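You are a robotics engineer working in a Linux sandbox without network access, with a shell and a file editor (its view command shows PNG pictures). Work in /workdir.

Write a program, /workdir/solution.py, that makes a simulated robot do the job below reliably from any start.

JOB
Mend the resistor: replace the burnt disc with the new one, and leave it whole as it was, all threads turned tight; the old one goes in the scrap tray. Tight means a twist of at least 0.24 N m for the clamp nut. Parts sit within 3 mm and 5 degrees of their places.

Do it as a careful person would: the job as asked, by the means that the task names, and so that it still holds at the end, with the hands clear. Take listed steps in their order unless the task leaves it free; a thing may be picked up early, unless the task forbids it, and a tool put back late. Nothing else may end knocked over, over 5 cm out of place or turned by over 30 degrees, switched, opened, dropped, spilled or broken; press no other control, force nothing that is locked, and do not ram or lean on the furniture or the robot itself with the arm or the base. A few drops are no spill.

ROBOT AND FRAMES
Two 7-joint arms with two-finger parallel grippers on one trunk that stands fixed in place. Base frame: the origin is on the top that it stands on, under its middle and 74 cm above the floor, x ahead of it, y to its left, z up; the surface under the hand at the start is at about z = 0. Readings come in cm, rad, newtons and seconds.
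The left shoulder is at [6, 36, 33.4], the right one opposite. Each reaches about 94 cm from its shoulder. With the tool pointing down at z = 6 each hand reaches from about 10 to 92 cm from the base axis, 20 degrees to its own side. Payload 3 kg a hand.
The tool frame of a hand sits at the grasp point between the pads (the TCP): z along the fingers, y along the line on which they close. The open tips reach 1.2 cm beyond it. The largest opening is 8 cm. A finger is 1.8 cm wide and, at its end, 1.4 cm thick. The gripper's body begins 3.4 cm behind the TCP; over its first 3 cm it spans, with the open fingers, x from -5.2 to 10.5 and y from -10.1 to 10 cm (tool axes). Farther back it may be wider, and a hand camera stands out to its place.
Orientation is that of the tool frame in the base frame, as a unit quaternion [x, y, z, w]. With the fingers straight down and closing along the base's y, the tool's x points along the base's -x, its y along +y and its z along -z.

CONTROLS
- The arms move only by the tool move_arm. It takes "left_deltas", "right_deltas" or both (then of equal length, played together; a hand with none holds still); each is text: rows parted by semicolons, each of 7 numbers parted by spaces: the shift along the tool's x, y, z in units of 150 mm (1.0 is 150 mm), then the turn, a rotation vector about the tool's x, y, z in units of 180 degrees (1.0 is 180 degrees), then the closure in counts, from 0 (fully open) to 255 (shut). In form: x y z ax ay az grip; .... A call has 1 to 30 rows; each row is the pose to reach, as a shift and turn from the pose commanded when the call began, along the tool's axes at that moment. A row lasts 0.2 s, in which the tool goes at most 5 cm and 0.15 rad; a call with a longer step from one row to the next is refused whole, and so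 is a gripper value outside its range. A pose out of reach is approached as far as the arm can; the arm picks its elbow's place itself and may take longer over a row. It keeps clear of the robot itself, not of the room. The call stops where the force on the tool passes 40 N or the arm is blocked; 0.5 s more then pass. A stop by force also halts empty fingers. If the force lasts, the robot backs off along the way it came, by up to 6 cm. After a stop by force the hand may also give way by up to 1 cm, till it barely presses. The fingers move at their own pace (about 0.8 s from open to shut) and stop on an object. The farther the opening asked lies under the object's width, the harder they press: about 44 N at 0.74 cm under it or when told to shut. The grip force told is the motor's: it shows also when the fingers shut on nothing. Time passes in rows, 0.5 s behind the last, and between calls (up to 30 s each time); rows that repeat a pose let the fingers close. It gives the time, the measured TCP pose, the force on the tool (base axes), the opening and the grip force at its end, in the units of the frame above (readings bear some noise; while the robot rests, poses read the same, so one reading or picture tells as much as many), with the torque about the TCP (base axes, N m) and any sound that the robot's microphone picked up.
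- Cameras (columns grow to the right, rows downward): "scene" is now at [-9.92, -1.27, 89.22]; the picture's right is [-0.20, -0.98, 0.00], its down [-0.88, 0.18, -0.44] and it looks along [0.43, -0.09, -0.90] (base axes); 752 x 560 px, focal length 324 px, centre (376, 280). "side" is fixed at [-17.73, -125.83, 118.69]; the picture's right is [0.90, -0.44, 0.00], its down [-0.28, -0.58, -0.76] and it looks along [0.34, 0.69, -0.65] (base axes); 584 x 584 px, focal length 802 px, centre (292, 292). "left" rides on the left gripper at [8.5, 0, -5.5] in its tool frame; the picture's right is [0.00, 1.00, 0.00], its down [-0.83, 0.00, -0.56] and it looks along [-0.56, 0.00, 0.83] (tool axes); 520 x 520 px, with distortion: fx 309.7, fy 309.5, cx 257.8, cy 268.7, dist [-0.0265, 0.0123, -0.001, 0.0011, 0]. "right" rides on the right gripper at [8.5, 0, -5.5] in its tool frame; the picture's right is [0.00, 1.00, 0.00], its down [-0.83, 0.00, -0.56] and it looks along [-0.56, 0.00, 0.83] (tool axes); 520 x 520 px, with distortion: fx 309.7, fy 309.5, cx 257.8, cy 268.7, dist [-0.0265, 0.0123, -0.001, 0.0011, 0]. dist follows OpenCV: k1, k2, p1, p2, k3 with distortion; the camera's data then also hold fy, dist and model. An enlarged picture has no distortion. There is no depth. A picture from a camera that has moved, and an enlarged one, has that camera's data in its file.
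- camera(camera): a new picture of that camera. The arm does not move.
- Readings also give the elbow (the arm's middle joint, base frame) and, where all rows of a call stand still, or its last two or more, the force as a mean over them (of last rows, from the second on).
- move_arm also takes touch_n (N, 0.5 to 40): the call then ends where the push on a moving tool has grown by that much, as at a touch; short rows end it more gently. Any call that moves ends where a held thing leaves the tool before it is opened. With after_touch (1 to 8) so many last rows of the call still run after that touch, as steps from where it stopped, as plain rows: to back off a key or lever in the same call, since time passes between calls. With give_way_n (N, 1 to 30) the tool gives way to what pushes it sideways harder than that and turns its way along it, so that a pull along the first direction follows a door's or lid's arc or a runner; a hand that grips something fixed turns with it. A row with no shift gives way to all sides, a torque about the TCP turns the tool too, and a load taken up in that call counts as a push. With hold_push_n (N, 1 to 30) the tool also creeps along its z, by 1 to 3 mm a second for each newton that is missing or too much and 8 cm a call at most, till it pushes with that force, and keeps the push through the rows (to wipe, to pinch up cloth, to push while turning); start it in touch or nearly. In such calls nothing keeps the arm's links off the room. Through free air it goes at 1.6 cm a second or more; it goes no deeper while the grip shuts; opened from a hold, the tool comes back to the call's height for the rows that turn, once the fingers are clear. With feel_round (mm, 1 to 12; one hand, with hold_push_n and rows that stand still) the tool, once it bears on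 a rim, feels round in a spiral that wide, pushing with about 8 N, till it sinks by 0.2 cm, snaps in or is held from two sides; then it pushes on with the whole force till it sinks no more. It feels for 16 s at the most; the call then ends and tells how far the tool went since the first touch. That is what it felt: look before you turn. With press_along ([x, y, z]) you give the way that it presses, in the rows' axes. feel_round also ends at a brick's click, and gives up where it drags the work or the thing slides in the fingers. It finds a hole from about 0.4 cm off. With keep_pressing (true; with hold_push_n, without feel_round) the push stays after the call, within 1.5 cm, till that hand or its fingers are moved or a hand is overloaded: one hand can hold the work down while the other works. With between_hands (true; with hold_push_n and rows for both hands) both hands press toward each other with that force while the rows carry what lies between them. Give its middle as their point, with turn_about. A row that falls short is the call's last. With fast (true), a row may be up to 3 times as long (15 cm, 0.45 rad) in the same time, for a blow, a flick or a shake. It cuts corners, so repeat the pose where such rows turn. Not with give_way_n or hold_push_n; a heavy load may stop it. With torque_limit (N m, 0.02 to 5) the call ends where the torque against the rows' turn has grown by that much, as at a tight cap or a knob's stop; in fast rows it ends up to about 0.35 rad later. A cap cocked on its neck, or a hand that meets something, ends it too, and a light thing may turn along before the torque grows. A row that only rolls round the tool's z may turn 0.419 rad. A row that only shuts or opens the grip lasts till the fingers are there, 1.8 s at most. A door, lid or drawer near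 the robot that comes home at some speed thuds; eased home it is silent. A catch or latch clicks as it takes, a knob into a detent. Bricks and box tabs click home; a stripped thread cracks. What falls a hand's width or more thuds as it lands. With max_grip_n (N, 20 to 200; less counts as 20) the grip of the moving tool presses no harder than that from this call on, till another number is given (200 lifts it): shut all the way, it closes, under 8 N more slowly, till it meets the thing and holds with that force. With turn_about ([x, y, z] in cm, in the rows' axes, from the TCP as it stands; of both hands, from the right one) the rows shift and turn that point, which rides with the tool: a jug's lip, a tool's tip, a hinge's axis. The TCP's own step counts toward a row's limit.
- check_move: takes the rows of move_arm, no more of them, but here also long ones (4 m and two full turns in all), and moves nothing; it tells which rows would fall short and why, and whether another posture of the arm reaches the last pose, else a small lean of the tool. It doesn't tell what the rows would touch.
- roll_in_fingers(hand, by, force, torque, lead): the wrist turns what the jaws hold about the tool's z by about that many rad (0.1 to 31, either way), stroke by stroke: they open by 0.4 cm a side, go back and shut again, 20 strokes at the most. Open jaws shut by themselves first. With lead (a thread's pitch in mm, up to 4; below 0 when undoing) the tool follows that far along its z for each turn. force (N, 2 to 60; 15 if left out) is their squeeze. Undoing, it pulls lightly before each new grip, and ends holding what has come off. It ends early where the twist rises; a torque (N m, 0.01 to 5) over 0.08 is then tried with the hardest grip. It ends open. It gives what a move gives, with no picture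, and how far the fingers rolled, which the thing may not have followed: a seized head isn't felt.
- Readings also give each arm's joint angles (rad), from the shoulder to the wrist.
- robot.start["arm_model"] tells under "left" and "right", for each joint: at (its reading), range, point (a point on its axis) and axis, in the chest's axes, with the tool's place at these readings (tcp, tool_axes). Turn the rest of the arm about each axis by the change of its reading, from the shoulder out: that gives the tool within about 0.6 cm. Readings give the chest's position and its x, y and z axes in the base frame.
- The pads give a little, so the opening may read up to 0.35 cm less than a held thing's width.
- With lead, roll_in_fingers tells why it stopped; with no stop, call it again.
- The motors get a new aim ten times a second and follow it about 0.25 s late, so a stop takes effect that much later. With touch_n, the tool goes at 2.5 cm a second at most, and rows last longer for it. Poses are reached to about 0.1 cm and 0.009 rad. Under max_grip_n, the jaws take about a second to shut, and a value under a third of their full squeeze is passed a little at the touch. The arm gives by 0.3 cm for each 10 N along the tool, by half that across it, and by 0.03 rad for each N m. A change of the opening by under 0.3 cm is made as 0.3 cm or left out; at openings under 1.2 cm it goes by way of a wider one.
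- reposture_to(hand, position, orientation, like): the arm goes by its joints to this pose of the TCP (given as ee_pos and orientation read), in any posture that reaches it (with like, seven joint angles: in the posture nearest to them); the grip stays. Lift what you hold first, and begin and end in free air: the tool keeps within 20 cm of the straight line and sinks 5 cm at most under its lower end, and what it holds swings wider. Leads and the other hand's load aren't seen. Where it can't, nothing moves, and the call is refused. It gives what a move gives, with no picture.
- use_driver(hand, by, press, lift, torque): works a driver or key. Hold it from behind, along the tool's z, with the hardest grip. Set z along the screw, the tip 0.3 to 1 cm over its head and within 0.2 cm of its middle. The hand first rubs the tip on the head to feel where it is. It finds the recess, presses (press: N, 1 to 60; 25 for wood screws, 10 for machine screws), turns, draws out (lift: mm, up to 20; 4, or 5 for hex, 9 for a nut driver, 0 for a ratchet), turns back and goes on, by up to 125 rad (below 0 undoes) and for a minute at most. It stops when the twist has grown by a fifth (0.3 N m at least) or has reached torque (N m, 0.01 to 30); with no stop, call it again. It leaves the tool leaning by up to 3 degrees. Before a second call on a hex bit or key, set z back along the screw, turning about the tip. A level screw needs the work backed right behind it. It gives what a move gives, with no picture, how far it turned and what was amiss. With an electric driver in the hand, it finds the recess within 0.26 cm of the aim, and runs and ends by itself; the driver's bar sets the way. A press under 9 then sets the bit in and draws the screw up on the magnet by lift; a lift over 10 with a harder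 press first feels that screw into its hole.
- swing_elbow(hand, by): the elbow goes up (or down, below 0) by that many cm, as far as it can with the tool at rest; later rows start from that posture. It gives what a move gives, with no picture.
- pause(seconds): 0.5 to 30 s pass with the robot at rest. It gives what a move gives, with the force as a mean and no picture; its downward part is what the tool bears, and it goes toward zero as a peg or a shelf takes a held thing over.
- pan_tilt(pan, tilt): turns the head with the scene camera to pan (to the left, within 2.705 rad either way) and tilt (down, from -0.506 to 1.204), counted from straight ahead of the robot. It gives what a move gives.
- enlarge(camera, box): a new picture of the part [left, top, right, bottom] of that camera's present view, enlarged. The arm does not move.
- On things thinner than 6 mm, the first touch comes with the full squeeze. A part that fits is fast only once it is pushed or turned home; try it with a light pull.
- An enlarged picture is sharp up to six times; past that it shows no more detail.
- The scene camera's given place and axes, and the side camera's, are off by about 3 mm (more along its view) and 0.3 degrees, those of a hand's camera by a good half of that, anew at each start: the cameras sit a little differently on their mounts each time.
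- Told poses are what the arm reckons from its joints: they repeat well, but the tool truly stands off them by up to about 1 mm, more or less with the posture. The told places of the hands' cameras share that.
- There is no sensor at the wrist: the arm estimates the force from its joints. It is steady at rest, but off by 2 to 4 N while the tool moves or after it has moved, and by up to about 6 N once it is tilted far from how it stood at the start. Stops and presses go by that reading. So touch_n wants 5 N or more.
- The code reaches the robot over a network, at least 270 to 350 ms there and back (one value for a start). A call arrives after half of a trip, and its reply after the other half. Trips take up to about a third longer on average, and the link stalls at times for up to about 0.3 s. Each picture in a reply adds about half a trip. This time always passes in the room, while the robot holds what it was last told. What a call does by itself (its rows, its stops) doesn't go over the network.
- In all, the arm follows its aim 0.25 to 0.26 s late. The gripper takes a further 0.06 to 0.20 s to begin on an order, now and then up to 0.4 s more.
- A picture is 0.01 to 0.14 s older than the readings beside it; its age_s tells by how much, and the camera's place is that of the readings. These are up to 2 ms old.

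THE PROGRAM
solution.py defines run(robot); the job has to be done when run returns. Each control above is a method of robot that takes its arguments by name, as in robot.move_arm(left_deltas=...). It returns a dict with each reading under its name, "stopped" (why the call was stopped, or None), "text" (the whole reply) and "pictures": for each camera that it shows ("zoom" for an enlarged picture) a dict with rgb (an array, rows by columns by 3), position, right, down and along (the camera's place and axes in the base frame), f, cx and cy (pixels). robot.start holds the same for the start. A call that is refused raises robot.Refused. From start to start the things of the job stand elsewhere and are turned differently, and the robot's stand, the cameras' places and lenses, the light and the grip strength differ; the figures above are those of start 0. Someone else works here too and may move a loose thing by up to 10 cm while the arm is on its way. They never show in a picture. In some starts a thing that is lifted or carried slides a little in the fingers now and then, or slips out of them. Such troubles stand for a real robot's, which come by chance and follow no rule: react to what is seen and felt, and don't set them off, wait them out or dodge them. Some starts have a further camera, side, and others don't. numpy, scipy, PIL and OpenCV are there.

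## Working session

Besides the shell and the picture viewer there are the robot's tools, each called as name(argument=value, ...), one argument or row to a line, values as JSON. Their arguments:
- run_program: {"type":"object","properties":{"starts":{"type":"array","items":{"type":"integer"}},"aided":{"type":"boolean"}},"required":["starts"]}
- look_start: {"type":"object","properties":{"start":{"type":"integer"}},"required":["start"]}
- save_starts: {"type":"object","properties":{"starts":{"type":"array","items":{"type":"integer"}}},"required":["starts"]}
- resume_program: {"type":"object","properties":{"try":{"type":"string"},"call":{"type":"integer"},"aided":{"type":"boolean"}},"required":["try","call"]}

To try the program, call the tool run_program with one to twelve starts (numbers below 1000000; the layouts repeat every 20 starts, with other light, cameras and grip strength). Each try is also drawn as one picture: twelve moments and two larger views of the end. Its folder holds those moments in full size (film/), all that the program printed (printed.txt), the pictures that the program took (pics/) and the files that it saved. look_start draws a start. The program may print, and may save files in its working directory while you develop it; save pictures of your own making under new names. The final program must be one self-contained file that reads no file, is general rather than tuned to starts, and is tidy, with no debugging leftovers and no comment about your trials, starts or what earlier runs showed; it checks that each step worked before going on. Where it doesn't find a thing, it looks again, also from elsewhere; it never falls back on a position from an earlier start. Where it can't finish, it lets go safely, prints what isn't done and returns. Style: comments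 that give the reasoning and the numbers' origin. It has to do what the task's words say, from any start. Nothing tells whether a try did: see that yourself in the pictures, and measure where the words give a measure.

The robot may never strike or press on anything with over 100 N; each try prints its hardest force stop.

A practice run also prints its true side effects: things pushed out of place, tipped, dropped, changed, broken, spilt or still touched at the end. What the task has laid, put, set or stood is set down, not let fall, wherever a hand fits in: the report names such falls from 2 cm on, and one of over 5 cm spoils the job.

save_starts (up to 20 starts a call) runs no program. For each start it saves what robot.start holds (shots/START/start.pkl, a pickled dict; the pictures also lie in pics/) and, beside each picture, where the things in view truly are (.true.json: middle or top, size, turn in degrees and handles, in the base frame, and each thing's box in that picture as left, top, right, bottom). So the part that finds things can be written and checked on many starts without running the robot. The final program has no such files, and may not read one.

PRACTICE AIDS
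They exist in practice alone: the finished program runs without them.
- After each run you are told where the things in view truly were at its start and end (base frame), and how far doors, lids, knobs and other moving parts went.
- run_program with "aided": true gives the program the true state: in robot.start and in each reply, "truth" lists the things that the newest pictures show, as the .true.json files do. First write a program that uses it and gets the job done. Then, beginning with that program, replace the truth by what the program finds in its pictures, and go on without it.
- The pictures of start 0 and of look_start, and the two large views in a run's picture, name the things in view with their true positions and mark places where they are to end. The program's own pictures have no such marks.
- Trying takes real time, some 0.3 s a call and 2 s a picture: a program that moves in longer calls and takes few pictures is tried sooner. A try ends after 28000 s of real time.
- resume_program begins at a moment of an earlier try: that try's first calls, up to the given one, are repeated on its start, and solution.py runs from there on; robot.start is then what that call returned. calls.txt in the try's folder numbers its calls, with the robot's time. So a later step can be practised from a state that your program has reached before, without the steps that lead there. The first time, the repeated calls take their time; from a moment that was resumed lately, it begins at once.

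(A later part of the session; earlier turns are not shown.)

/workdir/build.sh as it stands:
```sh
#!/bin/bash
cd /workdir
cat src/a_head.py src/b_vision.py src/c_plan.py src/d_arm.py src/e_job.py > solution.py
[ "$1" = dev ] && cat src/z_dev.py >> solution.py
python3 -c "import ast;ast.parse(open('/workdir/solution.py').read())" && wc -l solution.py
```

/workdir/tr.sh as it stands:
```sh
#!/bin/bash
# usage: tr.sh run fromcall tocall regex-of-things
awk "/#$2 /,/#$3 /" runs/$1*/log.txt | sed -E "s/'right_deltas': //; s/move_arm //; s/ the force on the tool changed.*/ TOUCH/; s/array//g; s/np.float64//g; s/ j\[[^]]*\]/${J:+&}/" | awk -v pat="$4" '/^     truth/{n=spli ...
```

run_program(
  starts=[224,64,66,70,77,63],
  aided=true,
)

```text
start 224: the program ran to its end; ended at 471 s after 261 calls; force stops 0; side effects: none; picture: runs/054_start224/film.png
truly, at the start (base frame, cm): blue disc middle [31.0, -0.5, 6.1], turned -90.0 degrees; cooling fin middle [31.0, -0.5, 7.9], turned -90.0 degrees; new disc middle [26.2, 24.8, 1.5], turned -33.0 degrees; cooling fin middle [31.0, -0.5, 11.5], turned -90.0 degrees; blue disc middle [31.0, -0.5, 13.3], turned -90.0 degrees; brass pressure plate middle [31.0, -0.5, 15.0], turned -90.0 degrees; clamp nut middle [31.0, -0.5, 16.5], turned -90.0 degrees; burnt disc middle [31.0, -0.5, 9.7], turned -90.0 degrees; pulse scrap top [33.0, -29.5, 0.4], turned -90.0 degrees; leaflet middle [55.8, 1.8, 13.3], turned -86.0 degrees; scrap tray middle [33.0, -29.5, 1.5], turned -90.0 degrees; spares dish middle [26.2, 24.8, 0.8], turned -123.0 degrees
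truly, at the end (base frame, cm): blue disc middle [31.2, -0.6, 6.1], turned -89.0 degrees; cooling fin middle [31.2, -0.6, 7.9], turned -89.0 degrees; new disc middle [41.6, 6.7, 1.1], turned 91.0 degrees; cooling fin middle [19.1, -9.5, 0.7], turned -118.0 degrees; blue disc middle [15.9, 17.1, 1.1], turned -89.0 degrees; brass pressure plate middle [22.3, 11.5, 0.6], turned -73.0 degrees; clamp nut middle [19.2, 2.3, 1.0], turned -52.0 degrees; burnt disc middle [32.9, -29.8, 1.5], turned -174.0 degrees; pulse scrap top [33.0, -29.5, 0.4], turned -90.0 degrees
#177 t=324 Setback: the fingers did not get round the new disc.
#187 t=346 Setback: the new disc is not where it was.
#197 t=364 Setback: the hand cannot get at the new disc.
#209 t=384 Setback: the hand cannot get at the new disc.
#221 t=404 Setback: the hand cannot get at the new disc.
#233 t=424 Setback: the hand cannot get at the new disc.
#245 t=444 Setback: the hand cannot get at the new disc.
#257 t=464 Setback: the hand cannot get at the new disc.
#261 t=471 Stopped: a step failed 8 times. Not done: the upper fin is not on the rod; the top disc is not on the rod; the pressure plate is not on the rod; the clamp nut is not on the rod; the new disc is not on the rod; the nut is not known to be tight.
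#261 t=471 end

start 64: the program ran to its end; ended at 698 s after 401 calls; force stops 0; side effects: none; picture: runs/054_start64/film.png
truly, at the start (base frame, cm): blue disc middle [31.0, -0.5, 6.1], turned -90.0 degrees; cooling fin middle [31.0, -0.5, 7.9], turned -90.0 degrees; new disc middle [26.2, 24.8, 1.5], turned -33.0 degrees; cooling fin middle [31.0, -0.5, 11.5], turned -90.0 degrees; blue disc middle [31.0, -0.5, 13.3], turned -90.0 degrees; brass pressure plate middle [31.0, -0.5, 15.0], turned -90.0 degrees; clamp nut middle [31.0, -0.5, 16.5], turned -90.0 degrees; burnt disc middle [31.0, -0.5, 9.7], turned -90.0 degrees; pulse scrap top [33.0, -29.5, 0.4], turned -90.0 degrees; leaflet middle [55.8, 1.8, 13.3], turned -86.0 degrees
truly, at the end (base frame, cm): blue disc middle [31.1, -0.5, 6.1], turned -91.0 degrees; cooling fin middle [31.1, -0.4, 7.9], turned -91.0 degrees; new disc middle [31.2, -0.4, 9.7], turned 41.0 degrees; cooling fin middle [31.1, -0.5, 11.5], turned 14.0 degrees; blue disc middle [31.1, -0.4, 13.3], turned 136.0 degrees; brass pressure plate middle [31.1, -0.5, 15.0], turned -71.0 degrees; clamp nut middle [31.1, -0.5, 16.5], turned 126.0 degrees; burnt disc middle [32.9, -29.4, 1.5], turned -150.0 degrees; pulse scrap top [33.0, -29.5, 0.4], turned -90.0 degrees
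#401 t=698 The resistor is mended, and the burnt disc is in the scrap tray.
#401 t=698 end

start 66: the program ran to its end; ended at 683 s after 388 calls; force stops 0; side effects: none; picture: runs/054_start66/film.png
truly, at the start (base frame, cm): blue disc middle [31.0, 4.5, 6.1], turned -90.0 degrees; cooling fin middle [31.0, 4.5, 7.9], turned -90.0 degrees; new disc middle [42.2, 25.6, 1.5], turned 34.0 degrees; cooling fin middle [31.0, 4.5, 11.5], turned -90.0 degrees; blue disc middle [31.0, 4.5, 13.3], turned -90.0 degrees; brass pressure plate middle [31.0, 4.5, 15.0], turned -90.0 degrees; clamp nut middle [31.0, 4.5, 16.5], turned -90.0 degrees; burnt disc middle [31.0, 4.5, 9.7], turned -90.0 degrees; pulse scrap top [33.0, -24.5, 0.4], turned -90.0 degrees; leaflet middle [55.5, -7.3, 13.3], turned -97.0 degrees; spares dish middle [42.2, 25.6, 0.8], turned -56.0 degrees
truly, at the end (base frame, cm): blue disc middle [31.1, 4.5, 6.1], turned -91.0 degrees; cooling fin middle [31.1, 4.5, 7.9], turned -91.0 degrees; new disc middle [31.1, 4.6, 9.7], turned 33.0 degrees; cooling fin middle [31.1, 4.5, 11.5], turned 71.0 degrees; blue disc middle [31.1, 4.5, 13.3], turned -61.0 degrees; brass pressure plate middle [31.1, 4.6, 15.0], turned 15.0 degrees; clamp nut middle [31.1, 4.5, 16.5], turned -115.0 degrees; burnt disc middle [32.5, -24.5, 1.5], turned 135.0 degrees; pulse scrap top [33.0, -24.5, 0.4], turned -90.0 degrees
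#388 t=683 The resistor is mended, and the burnt disc is in the scrap tray.
#388 t=683 end

start 70: the program ran to its end; ended at 697 s after 396 calls; force stops 0; side effects: none; picture: runs/054_start70/film.png
truly, at the start (base frame, cm): blue disc middle [31.0, -0.5, 6.1], turned -90.0 degrees; cooling fin middle [31.0, -0.5, 7.9], turned -90.0 degrees; new disc middle [22.3, 28.9, 1.5], turned -30.0 degrees; cooling fin middle [31.0, -0.5, 11.5], turned -90.0 degrees; blue disc middle [31.0, -0.5, 13.3], turned -90.0 degrees; brass pressure plate middle [31.0, -0.5, 15.0], turned -90.0 degrees; clamp nut middle [31.0, -0.5, 16.5], turned -90.0 degrees; burnt disc middle [31.0, -0.5, 9.7], turned -90.0 degrees; pulse scrap top [33.0, -29.5, 0.4], turned -90.0 degrees; leaflet middle [57.8, 4.7, 13.3], turned -83.0 degrees; scrap tray middle [33.0, -29.5, 1.5], turned -90.0 degrees
truly, at the end (base frame, cm): blue disc middle [30.9, -0.4, 6.1], turned -91.0 degrees; cooling fin middle [30.9, -0.4, 7.9], turned -91.0 degrees; new disc middle [31.0, -0.3, 9.7], turned -109.0 degrees; cooling fin middle [31.0, -0.4, 11.5], turned -120.0 degrees; blue disc middle [31.0, -0.3, 13.3], turned -107.0 degrees; brass pressure plate middle [31.0, -0.3, 15.0], turned -74.0 degrees; clamp nut middle [30.9, -0.4, 16.5], turned 148.0 degrees; burnt disc middle [32.7, -29.6, 1.5], turned -149.0 degrees; pulse scrap top [33.0, -29.5, 0.4], turned -90.0 degrees
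#180 t=328 Setback: the part slipped out of the fingers.
#396 t=696 The resistor is mended, and the burnt disc is in the scrap tray.
#396 t=696 end

start 77: the program ran to its end; ended at 724 s after 384 calls; force stops 0; side effects: none; picture: runs/054_start77/film.png
truly, at the start (base frame, cm): blue disc middle [31.0, -5.5, 6.1], turned -90.0 degrees; cooling fin middle [31.0, -5.5, 7.9], turned -90.0 degrees; new disc middle [27.3, 23.6, 1.5], turned -3.0 degrees; cooling fin middle [31.0, -5.5, 11.5], turned -90.0 degrees; blue disc middle [31.0, -5.5, 13.3], turned -90.0 degrees; brass pressure plate middle [31.0, -5.5, 15.0], turned -90.0 degrees; clamp nut middle [31.0, -5.5, 16.5], turned -90.0 degrees; burnt disc middle [31.0, -5.5, 9.7], turned -90.0 degrees; pulse scrap top [33.0, -34.5, 0.4], turned -90.0 degrees; leaflet middle [54.1, -11.7, 13.3], turned -90.0 degrees
truly, at the end (base frame, cm): blue disc middle [31.0, -5.5, 6.1], turned -90.0 degrees; cooling fin middle [31.0, -5.5, 7.9], turned -90.0 degrees; new disc middle [31.1, -5.6, 9.7], turned 132.0 degrees; cooling fin middle [31.1, -5.6, 11.5], turned -1.0 degrees; blue disc middle [31.1, -5.6, 13.3], turned -90.0 degrees; brass pressure plate middle [31.1, -5.5, 15.0], turned -111.0 degrees; clamp nut middle [31.0, -5.5, 16.5], turned 78.0 degrees; burnt disc middle [32.3, -35.8, 1.5], turned 151.0 degrees; pulse scrap top [33.0, -34.5, 0.4], turned -90.0 degrees
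#384 t=724 The resistor is mended, and the burnt disc is in the scrap tray.
#384 t=724 end

start 63: the program ran to its end; ended at 784 s after 430 calls; force stops 0; side effects: none; picture: runs/054_start63/film.png
truly, at the start (base frame, cm): blue disc middle [31.0, -5.5, 6.1], turned -90.0 degrees; cooling fin middle [31.0, -5.5, 7.9], turned -90.0 degrees; new disc middle [22.0, 13.3, 1.5], turned -30.0 degrees; cooling fin middle [31.0, -5.5, 11.5], turned -90.0 degrees; blue disc middle [31.0, -5.5, 13.3], turned -90.0 degrees; brass pressure plate middle [31.0, -5.5, 15.0], turned -90.0 degrees; clamp nut middle [31.0, -5.5, 16.5], turned -90.0 degrees; burnt disc middle [31.0, -5.5, 9.7], turned -90.0 degrees; pulse scrap top [33.0, -34.5, 0.4], turned -90.0 degrees; leaflet middle [56.2, -4.7, 13.3], turned -94.0 degrees; resistor foot middle [31.0, -5.5, 8.5], turned -90.0 degrees
truly, at the end (base frame, cm): blue disc middle [31.1, -5.5, 6.1], turned -90.0 degrees; cooling fin middle [31.1, -5.5, 7.9], turned -90.0 degrees; new disc middle [31.1, -5.5, 9.7], turned -44.0 degrees; cooling fin middle [31.1, -5.5, 11.5], turned 50.0 degrees; blue disc middle [31.1, -5.5, 13.3], turned -89.0 degrees; brass pressure plate middle [31.1, -5.5, 15.0], turned -139.0 degrees; clamp nut middle [31.1, -5.5, 16.5], turned -102.0 degrees; burnt disc middle [34.4, -34.6, 1.5], turned 177.0 degrees; pulse scrap top [33.0, -34.5, 0.4], turned -90.0 degrees
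#75 t=144 Setback: the part slipped out of the fingers.
#150 t=301 Setback: the arm fell short of a pose.
#405 t=733 Setback: the nut is not down on the plate.
#430 t=784 The resistor is mended, and the burnt disc is in the scrap tray.
#430 t=784 end
```

```bash
cd /workdir && ./build.sh >/dev/null; J=1 W=230 ./tr.sh 054_start224 160 200 "new disc" | cut -c1-330
```

```text
  #160 296.4 {'15 rows'} p[37.6, 2.22, 22.48] F[-0.4, -1.7, 1.8] Tz -0.23 w4.29 j[ 0.02  0.48  0.86  1.89 -0.05  1.51  0.54]  
        T; new disc [37.1, 2.0, 21.0] -33.0 t0
measure_rod()
  #161 enlarge {'camera': 'right', 'box': [195, 175, 322, 302]} 
        T; new disc [37.0, 2.0, 21.0] -33.0 t0
     fits [([31.162, -0.615, -0.007], (0.98)), ([31.162, -0.615, -0.007], (0.98))]
     refine [31.183, -0.599, -0.0] [0.0, 0.0, 1.0] 0.89
   rod [31.183, -0.599, 0.0]
measure_grip(new disc)
  #162 enlarge {'camera': 'right', 'box': [151, 286, 365, 501]} 
     fits [([37.05, 1.963, 19.927], (0.98)), ([37.065, 1.968, 19.834], (0.97))]
     refine [37.058, 1.965, 19.836] [0.005, 0.002, 1.0] 0.97
park(new disc)
free_spot(new disc, 37.0)
  #163 check_move {'21 rows'} every row is in reach
   free_spot -> Pose(point=([37.18, 14.4 ,  1.9 ]), yaw=(143.57313282651933), lean=37.0)
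  #164 304.6 {'21 rows'} p[31.48, 18.58, 8.95] F[-1.1, -1.9, -0.6] Tz -0.14 w4.26 j[ 0.58  0.89  0.87  1.75 -1.24  1.46 -0.53]  
        T; new disc [32.1, 18.2, 7.4] 91.0 t2
  #165 enlarge {'camera': 'right', 'box': [179, 147, 335, 304]} 
        T; new disc [32.1, 18.2, 7.3] 91.0 t2
set_down(new disc, Pose(point=([37.18, 14.4 ,  1.9 ]), yaw=(143.57313282651933), lean=37.0))
  #166 306.5 {'3 rows'} p[37.13, 14.41, 5.29] F[-1.0, -2.2, -0.2] Tz 0.1 w4.26 j[ 0.47  0.9   0.81  1.82 -1.32  1.35 -0.55]  
        T; new disc [37.7, 14.0, 3.7] 91.0 t2
  #167 308.4 {'1 rows', 'touch_n': 6.0} p[37.22, 14.45, 2.78] F[-0.5, -1.3, 0.8] Tz -0.06 w4.26 j[ 0.5   0.95  0.78  1.81 -1.36  1.32 -0.52]  
        T; new disc [37.8, 14.0, 1.2] 91.0 t2
  #168 309.8 {'9 rows', 'touch_n': 6.0} p[37.17, 14.47, 2.69] F[-1.4, -1.8, 0.1] Tz 0.03 w4.26 j[ 0.5   0.95  0.78  1.8  -1.35  1.33 -0.52] stopped in row 3 (right hand): TOUCH
        T; new disc [37.8, 14.1, 1.1] 91.0 t0
  #169 311.0 {'1 rows'} p[37.17, 14.37, 2.7] F[-1.8, -1.2, -0.3] Tz -0.06 w5.76 j[ 0.5   0.95  0.78  1.8  -1.35  1.33 -0.52]  
  #170 312.2 {'2 rows'} p[37.26, 14.34, 8.85] F[-0.8, -1.2, -1.5] Tz -0.08 w5.76 j[ 0.45  0.82  0.84  1.86 -1.26  1.35 -0.59]  
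locate(new disc)
  #171 enlarge {'camera': 'right', 'box': [172, 264, 343, 434]} 
     fits [([37.786, 14.052, 0.079], (1.0)), ([37.779, 14.057, 0.038], (1.0))]
   -> mat [37.79 14.05  0.  ]
pick_up(new disc, 37.0)
  #172 check_move {'21 rows'} every row is in reach
  #173 317.3 {'16 rows'} p[37.76, 14.03, 8.9] F[-0.7, -1.0, -0.4] Tz -0.13 w5.76 j[ 0.44  0.82  0.84  1.85 -1.28  1.36 -0.59]  
locate(new disc)
  #174 enlarge {'camera': 'right', 'box': [172, 264, 342, 434]} 
     fits [([37.775, 14.055, 0.039], (1.0)), ([37.775, 14.055, 0.039], (1.0))]
   -> mat [37.77 14.06  0.  ]
close_on(new disc, Pose(point=([37.77, 14.06,  1.9 ]), yaw=(143.57313282651933), lean=37.0))
  #175 318.9 {'1 rows'} p[37.79, 14.09, 8.95] F[0.2, -1.4, -0.9] Tz -0.13 w5.76 j[ 0.44  0.82  0.84  1.85 -1.28  1.36 -0.59]  
  #176 322.5 {'2 rows', 'touch_n': 6.0} p[37.73, 14.04, 1.91] F[-0.9, 0.0, 0.5] Tz -0.01 w5.76 j[ 0.5   0.95  0.75  1.8  -1.36  1.3  -0.52]  
        T; new disc [41.6, 6.7, 1.1] 91.0 t0
  #177 324.1 {'1 rows'} p[37.75, 14.03, 1.92] F[-0.9, 0.0, 0.5] Tz -0.01 w0.0 j[ 0.5   0.95  0.75  1.8  -1.36  1.3  -0.52]  
PRINT Setback: the fingers did not get round the new disc.
free_the_hand()
  #178 325.7 {'1 rows'} p[37.75, 14.03, 1.91] F[-0.8, 0.0, 0.5] Tz -0.01 w6.81 j[ 0.5   0.95  0.75  1.8  -1.36  1.3  -0.52]  
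survey()
go_home()
  #179 check_move {'11 rows'} every row is in reach
  #180 331.4 {'23 rows'} p[36.34, -37.04, 38.57] F[-1.6, 1.1, 0.4] Tz -0.04 w6.81 j[-0.45 -0.79  0.37  2.57  0.15  1.45 -0.84]  
  #181 333.9 {'8 rows'} p[36.06, -53.93, 44.14] F[0.2, 0.8, -0.5] Tz -0.09 w6.81 j[-0.75 -0.68  0.17  2.41  0.1   1.4  -0.65]  
  #182 335.7 reposture_to {'hand': 'right', 'position': [36.0, -54.0, 44.0], 'like': [0.072, -0.15, 0.052, 2.15, 0.009, 1.143, 0.119], 'orientation': [0.0, 1.0, 0.0, 6.123233995736766e-17]} p[36.03, -54.01, 44.01] F[0.4, 1.0, 0.3]
  #183 enlarge {'camera': 'scene', 'box': [195, 154, 586, 444]} 
    Solid(centre=([31.5,  0. ,  0. ]), yaw=(-2.0), size=(10.0, 13.0, 1.0), radius=0.0, hollow=False) Solid(centre=([ 32.7, -29. ,   0. ]), yaw=(-1.0), size=(12.0, 13.0, 3.0), radius=0.0, hollow=True) Solid(centre=([26.3, 25.5,  0.
#183 t=336
bring(new disc, rod)
pick_up(new disc, 37.0)
  #184 check_move {'21 rows'} every row is in reach
  #185 344.3 {'23 rows'} p[37.41, 8.31, 24.46] F[-0.6, -0.5, 0.5] Tz -0.1 w5.82 j[ 0.57  0.26  0.58  2.02 -0.7   1.28 -0.8 ]  
  #186 346.3 {'6 rows'} p[37.87, 14.13, 8.94] F[-0.9, -2.0, -1.5] Tz 0.12 w5.82 j[ 0.73  0.67  0.48  1.87 -1.05  1.16 -0.66]  
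locate(new disc)
  #187 enlarge {'camera': 'right', 'box': [175, 264, 345, 434]} 
     fits [([38.794, 14.012, -0.018], (0.08)), ([38.898, 14.069, 0.274], (0.08))]
PRINT Setback: the new disc is not where it was.
free_the_hand()
  #188 348.1 {'1 rows'} p[37.85, 14.08, 8.89] F[-0.2, -1.8, -2.1] Tz 0.0 w6.81 j[ 0.73  0.67  0.48  1.87 -1.05  1.16 -0.66]  
survey()
go_home()
  #189 check_move {'11 rows'} every row is in reach
  #190 353.9 {'23 rows'} p[36.32, -39.93, 39.35] F[-0.4, 0.9, 0.8] Tz -0.18 w6.81 j[-0.04 -0.74 -0.04  2.56 -0.1   1.43 -0.56]  
  #191 356.9 {'7 rows'} p[36.05, -53.84, 44.07] F[0.4, -0.9, 0.0] Tz -0.08 w6.81 j[-0.26 -0.69 -0.21  2.41 -0.13  1.41 -0.4 ]  
  #192 357.9 reposture_to {'hand': 'right', 'position': [36.0, -54.0, 44.0], 'like': [0.072, -0.15, 0.052, 2.15, 0.009, 1.143, 0.119], 'orientation': [0.0, 1.0, 0.0, 6.123233995736766e-17]} p[36.05, -53.96, 43.97] F[0.2, 0.3, -0.4
  #193 enlarge {'camera': 'scene', 'box': [195, 154, 586, 444]} 
    Solid(centre=([31.5,  0. ,  0. ]), yaw=(-2.0), size=(10.0, 13.0, 1.0), radius=0.0, hollow=False) Solid(centre=([ 32.7, -29. ,   0. ]), yaw=(-1.0), size=(12.0, 13.0, 3.0), radius=0.0, hollow=True) Solid(centre=([26.3, 25.5,  0.
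#193 t=358
bring(new disc, rod)
search(new disc)
go_home()
  #194 check_move {'11 rows'} every row is in reach
  #195 363.0 {'11 rows'} p[35.96, -53.95, 44.08] F[0.2, -0.3, -0.3] Tz -0.02 w6.81 j[-0.26 -0.69 -0.21  2.41 -0.14  1.41 -0.4 ]  
  #196 364.0 reposture_to {'hand': 'right', 'position': [36.0, -54.0, 44.0], 'like': [0.072, -0.15, 0.052, 2.15, 0.009, 1.143, 0.119], 'orientation': [0.0, 1.0, 0.0, 6.123233995736766e-17]} p[36.04, -53.96, 44.01] F[-0.5, -0.2, -0
  #197 enlarge {'camera': 'scene', 'box': [286, 241, 413, 335]} 
     fits [([41.095, 7.226, 0.467], (0.82)), ([41.212, 7.243, 0.263], (0.81))]
   -> mat [41.09  7.23  0.47]
pick_up(new disc, 37.0)
PRINT Setback: the hand cannot get at the new disc.
free_the_hand()
  #198 366.3 {'1 rows'} p[36.03, -53.97, 44.03] F[-0.4, -0.6, -0.5] Tz -0.11 w6.81 j[-0.26 -0.69 -0.21  2.41 -0.14  1.4  -0.4 ]  
survey()
go_home()
  #199 check_move {'11 rows'} every row is in reach
  #200 369.6 {'11 rows'} p[36.03, -53.97, 44.03] F[-0.4, -0.6, -0.5] Tz -0.11 w6.81 j[-0.26 -0.69 -0.21  2.41 -0.14  1.4  -0.4 ]  
```

```bash
cd /workdir && awk '/#3[5-9][0-9] |#4[0-3][0-9] /{p=1} p' runs/054_start63/log.txt | grep -v "^     truth" | grep -E "stroke|comes|PRINT|fits|shows|torque_limit|close_on" | cut -c1-260 | head -60; grep "^     truth" runs/054_start63/log.txt | tail -75 | grep -o "clamp nut [^;]*" | uniq | tr '\n' ';'
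```

```text
  #353 662.1 move_arm {'right_deltas': '14 rows', 'torque_limit': 0.5} p[31.12, -5.53, 17.36] F[-0.9, -0.7, 6.6] Tz 0.02 w3.24 j[-1.5   0.23  2.33  2.73 -0.3   0.59  2.07]  
   stroke -> 0.04
stroke(160.2756739460728, False)
     fits [([31.048, -5.506, 0.001], np.float64(0.84)), ([31.048, -5.506, 0.001], np.float64(0.84))]
  #361 675.4 move_arm {'right_deltas': '8 rows', 'torque_limit': 0.5} p[31.08, -5.52, 17.19] F[-0.4, -0.3, 6.8] Tz -0.03 w3.24 j[-1.11  0.4   1.91  2.7  -0.62  0.68  0.07]  
   stroke -> 0.020000000000000004
stroke(140.0, True)
     fits [([31.051, -5.487, 0.006], np.float64(0.87)), ([31.051, -5.487, 0.006], np.float64(0.87))]
  #369 690.9 move_arm {'right_deltas': '26 rows', 'torque_limit': 0.35} p[31.08, -5.44, 17.2] F[0.2, 1.2, 11.9] Tz 0.1 w3.22 j[-1.05  0.47  1.84  2.69 -0.71  0.72 -0.22]  
   stroke -> 0.13
comes_tight()
stroke(12.0)
     fits [([31.068, -5.48, 0.008], np.float64(0.81)), ([31.068, -5.48, 0.008], np.float64(0.81))]
   stroke -> 0.15000000000000002
stroke(12.0)
     fits [([31.05, -5.506, 0.007], np.float64(0.82)), ([31.05, -5.506, 0.007], np.float64(0.82))]
   stroke -> 0.3
stroke(12.0)
     fits [([31.077, -5.533, 0.008], np.float64(0.82)), ([31.077, -5.533, 0.008], np.float64(0.82))]
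   stroke -> 0.4
stroke(12.0)
     fits [([31.065, -5.487, 0.008], np.float64(0.82)), ([31.065, -5.487, 0.008], np.float64(0.82))]
   stroke -> 0.56
   comes_tight -> True
shows_on_rod(Kind(radius=1.66, height=1.9, drums=((1.0, 0.0, 0.5), (1.66, 0.5, 1.9)), rings=((1.66, 0.5), (1.66, 1.9), (0.41, 1.9)), colour='dark', hold=1.65), 15.6)
     fits [([31.103, -5.499, 15.039], np.float64(0.9)), ([31.052, -5.57, 15.166], np.float64(0.87))]
   shows_on_rod -> False
PRINT Setback: the nut is not down on the plate.
     fits [([31.051, -5.5, 0.0], np.float64(0.84)), ([31.051, -5.5, 0.0], np.float64(0.84))]
close_on(clamp nut, Pose(point=array([31.05, -5.5 , 17.25]), yaw=np.float64(232.59858192827792), lean=0.0))
comes_tight()
stroke(12.0)
     fits [([31.071, -5.497, 0.003], np.float64(0.85)), ([31.071, -5.497, 0.003], np.float64(0.85))]
   stroke -> 0.61
   comes_tight -> True
shows_on_rod(Kind(radius=1.66, height=1.9, drums=((1.0, 0.0, 0.5), (1.66, 0.5, 1.9)), rings=((1.66, 0.5), (1.66, 1.9), (0.41, 1.9)), colour='dark', hold=1.65), 15.6)
     fits [([32.197, -4.515, 15.828], np.float64(0.86)), ([32.118, -4.56, 15.65], np.float64(0.84))]
   shows_on_rod -> True
PRINT The resistor is mended, and the burnt disc is in the scrap tray.
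PRINT end
clamp nut [31.1, -5.5, 16.6] -120.0 t180;clamp nut [31.1, -5.5, 16.6] -119.0 t180;clamp nut [31.1, -5.5, 16.6] 79.0 t180;clamp nut [31.1, -5.5, 16.6] 80.0 t180;clamp nut [31.1, -5.5, 16.5] -57.0 t180;clamp nut [31.1, -5.5, 16.5] -65.0 t180;clamp nut [31.1, -5.5, 16.5] -76.0 t180;clamp nut [31.1, -5.5, 16.5] -87.0 t180;clamp nut [31.1, -5.5, 16.5] -97.0 t180;clamp nut [31.1, -5.5, 16.5] -98.0 t180;clamp nut [31.1, -5.5, 16.5] -97.0 t180;clamp nut [31.1, -5.5, 16.5] -101.0 t180;clamp nut [31.1, -5.5, 16.5] -102.0 t180;
```

```bash
cd /workdir && ls && wc -l src/*.py solution.py && cat src/a_head.py
```

```text
build.sh
ed.py
foot.py
kin.py
lg.sh
lib0.py
mont.py
off.py
off_old.py
pics
pk.py
probe_print.py
runs
shots
solution.py
solution_043.py
src
src_018
src_022
src_029
src_034
src_037
src_038
src_039
src_042
start0
sub.py
t11.py
t44.py
t_109.py
t_col.py
t_col2.py
t_mc.py
t_mc2.py
t_mc3.py
t_mc_old.py
t_seq.py
t_top.py
tl.sh
tmp
tp.py
tr.py
tr.sh
ts.py
tv.py
    99 src/a_head.py
   276 src/b_vision.py
   155 src/c_plan.py
   188 src/d_arm.py
   662 src/e_job.py
    19 src/t_aim.py
    35 src/t_check.py
    12 src/t_escape.py
    16 src/t_fake.py
    26 src/t_feel.py
    12 src/t_high.py
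    18 src/t_map.py
    28 src/t_pop.py
     6 src/t_press.py
    27 src/t_probe.py
    15 src/t_twist.py
    81 src/z_dev.py
  1380 solution.py
  3055 total
"""Replace the burnt disc of the pulse resistor.

The nut is undone, the parts above the burnt disc are lifted off the rod and set on the mat, the
burnt disc goes into the scrap tray, and the new disc and the other parts go back in their order.
The head camera finds things to about a centimetre. The hand cameras then measure them to a few
tenths of a millimetre, by fitting each part's known outline to the edges in the picture.

Lengths are in cm, in the base frame. Angles of the tool (yaw, lean) are in degrees.
"""
from contextlib import suppress
from dataclasses import dataclass

import cv2
import numpy as np
from scipy.spatial.transform import Rotation

UP = np.array([0.0, 0.0, 1.0])


class Setback(Exception):
    """A step did not work; it is tried again after a new look at everything."""


class Trouble(Exception):
    """The job cannot go on."""


# ----------------------------------------------------------------------------------------------
# The things of the job. Sizes are those of the parts, as measured in close-up pictures.
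# ----------------------------------------------------------------------------------------------

@dataclass(frozen=True)
class Kind:
    """A round part. Heights count from its underside."""
    radius: float
    height: float
    drums: tuple     # its solid body, as cylinders (radius, from height, to height)
    rings: tuple     # the circles that show as edges (radius, height)
    colour: str      # of its flat faces; the rims mirror the mat
    hold: float      # TCP height of an upright hand: the fingertips stay off what lies under it

    @property
    def shape(self):
        return self.drums, self.rings


BORE = 0.55
NUT = Kind(1.66, 1.9, ((1.0, 0.0, 0.5), (1.66, 0.5, 1.9)),      # a 12-sided knob on a collar
           ((1.66, 0.5), (1.66, 1.9), (0.41, 1.9)), "dark", 1.65)
PLATE = Kind(2.0, 1.2, ((2.0, 0.0, 1.2),), ((2.0, 0.0), (2.0, 1.2), (BORE, 1.2)), "brass", 1.45)
FIN = Kind(2.72, 1.4, ((2.72, 0.0, 1.4),), ((2.72, 0.0), (2.72, 1.4), (BORE, 1.4)), "grey", 1.45)
DISC_BODY = ((2.2, 0.1, 2.1), (2.1, 0.0, 2.2))                  # its edges are chamfered by 1 mm
DISC_EDGES = ((2.2, 0.1), (2.2, 2.1), (2.1, 2.2), (BORE, 2.2))
DISC = Kind(2.2, 2.2, DISC_BODY, DISC_EDGES, "grey", 2.15)
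BURNT = Kind(2.2, 2.2, DISC_BODY, DISC_EDGES, "dark", 2.15)

SEAT = 5.0                                            # the stack begins this high, on the insulator
ROD_TOP = 17.1
ROD = ((0.5, SEAT, 15.3), (0.36, 15.3, ROD_TOP))      # a sleeve, then an M8 stud
STUD_TIP = ((0.4, ROD_TOP - 0.12), (0.3, ROD_TOP))    # the two edges of its chamfer
PITCH = 0.125
FOOT, TRAY, DISH = (10.0, 13.0, 1.0), (12.0, 13.0, 3.0), (12.0, 13.0, 1.6)   # depth, width, height
LEAFLET = (13.5, 42.0, 26.5)                          # an A3 sheet that leans back by its depth
POLE = 4.0                                            # radius of the head's pole, at the origin
MAT_COLOUR = np.array([70.0, 100.0, 80.0])            # as the cameras show it in plain light


def unit(vector):
    return vector / np.linalg.norm(vector, axis=-1, keepdims=True)


def heading(degrees):
    return np.array([np.cos(np.radians(degrees)), np.sin(np.radians(degrees)), 0.0])


def circle(radius):
    return radius * np.array([heading(degrees) for degrees in range(0, 360, 10)])


def turned(degrees):
    """The matrix of a turn about the upright."""
    return Rotation.from_rotvec(UP * np.radians(degrees)).as_matrix()


def flat(point):
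    return np.array([point[0], point[1], 0.0])


def grid(reach, step):
    """Level offsets on a square grid, out to this reach."""
    line = np.arange(-round(reach / step), round(reach / step) + 1) * step
    x, y = np.meshgrid(line, line, indexing="ij")
    return np.stack([x.ravel(), y.ravel(), np.zeros(x.size)], axis=1)


def on_mat(points, radius):
    """Where a thing of this radius can lie: within the mat, and beside the robot's pole."""
    x, y = points[..., 0], points[..., 1]
    return (x > -5) & (x < 70) & (np.abs(y) < 58) & (np.hypot(x, y) > POLE + radius)
```

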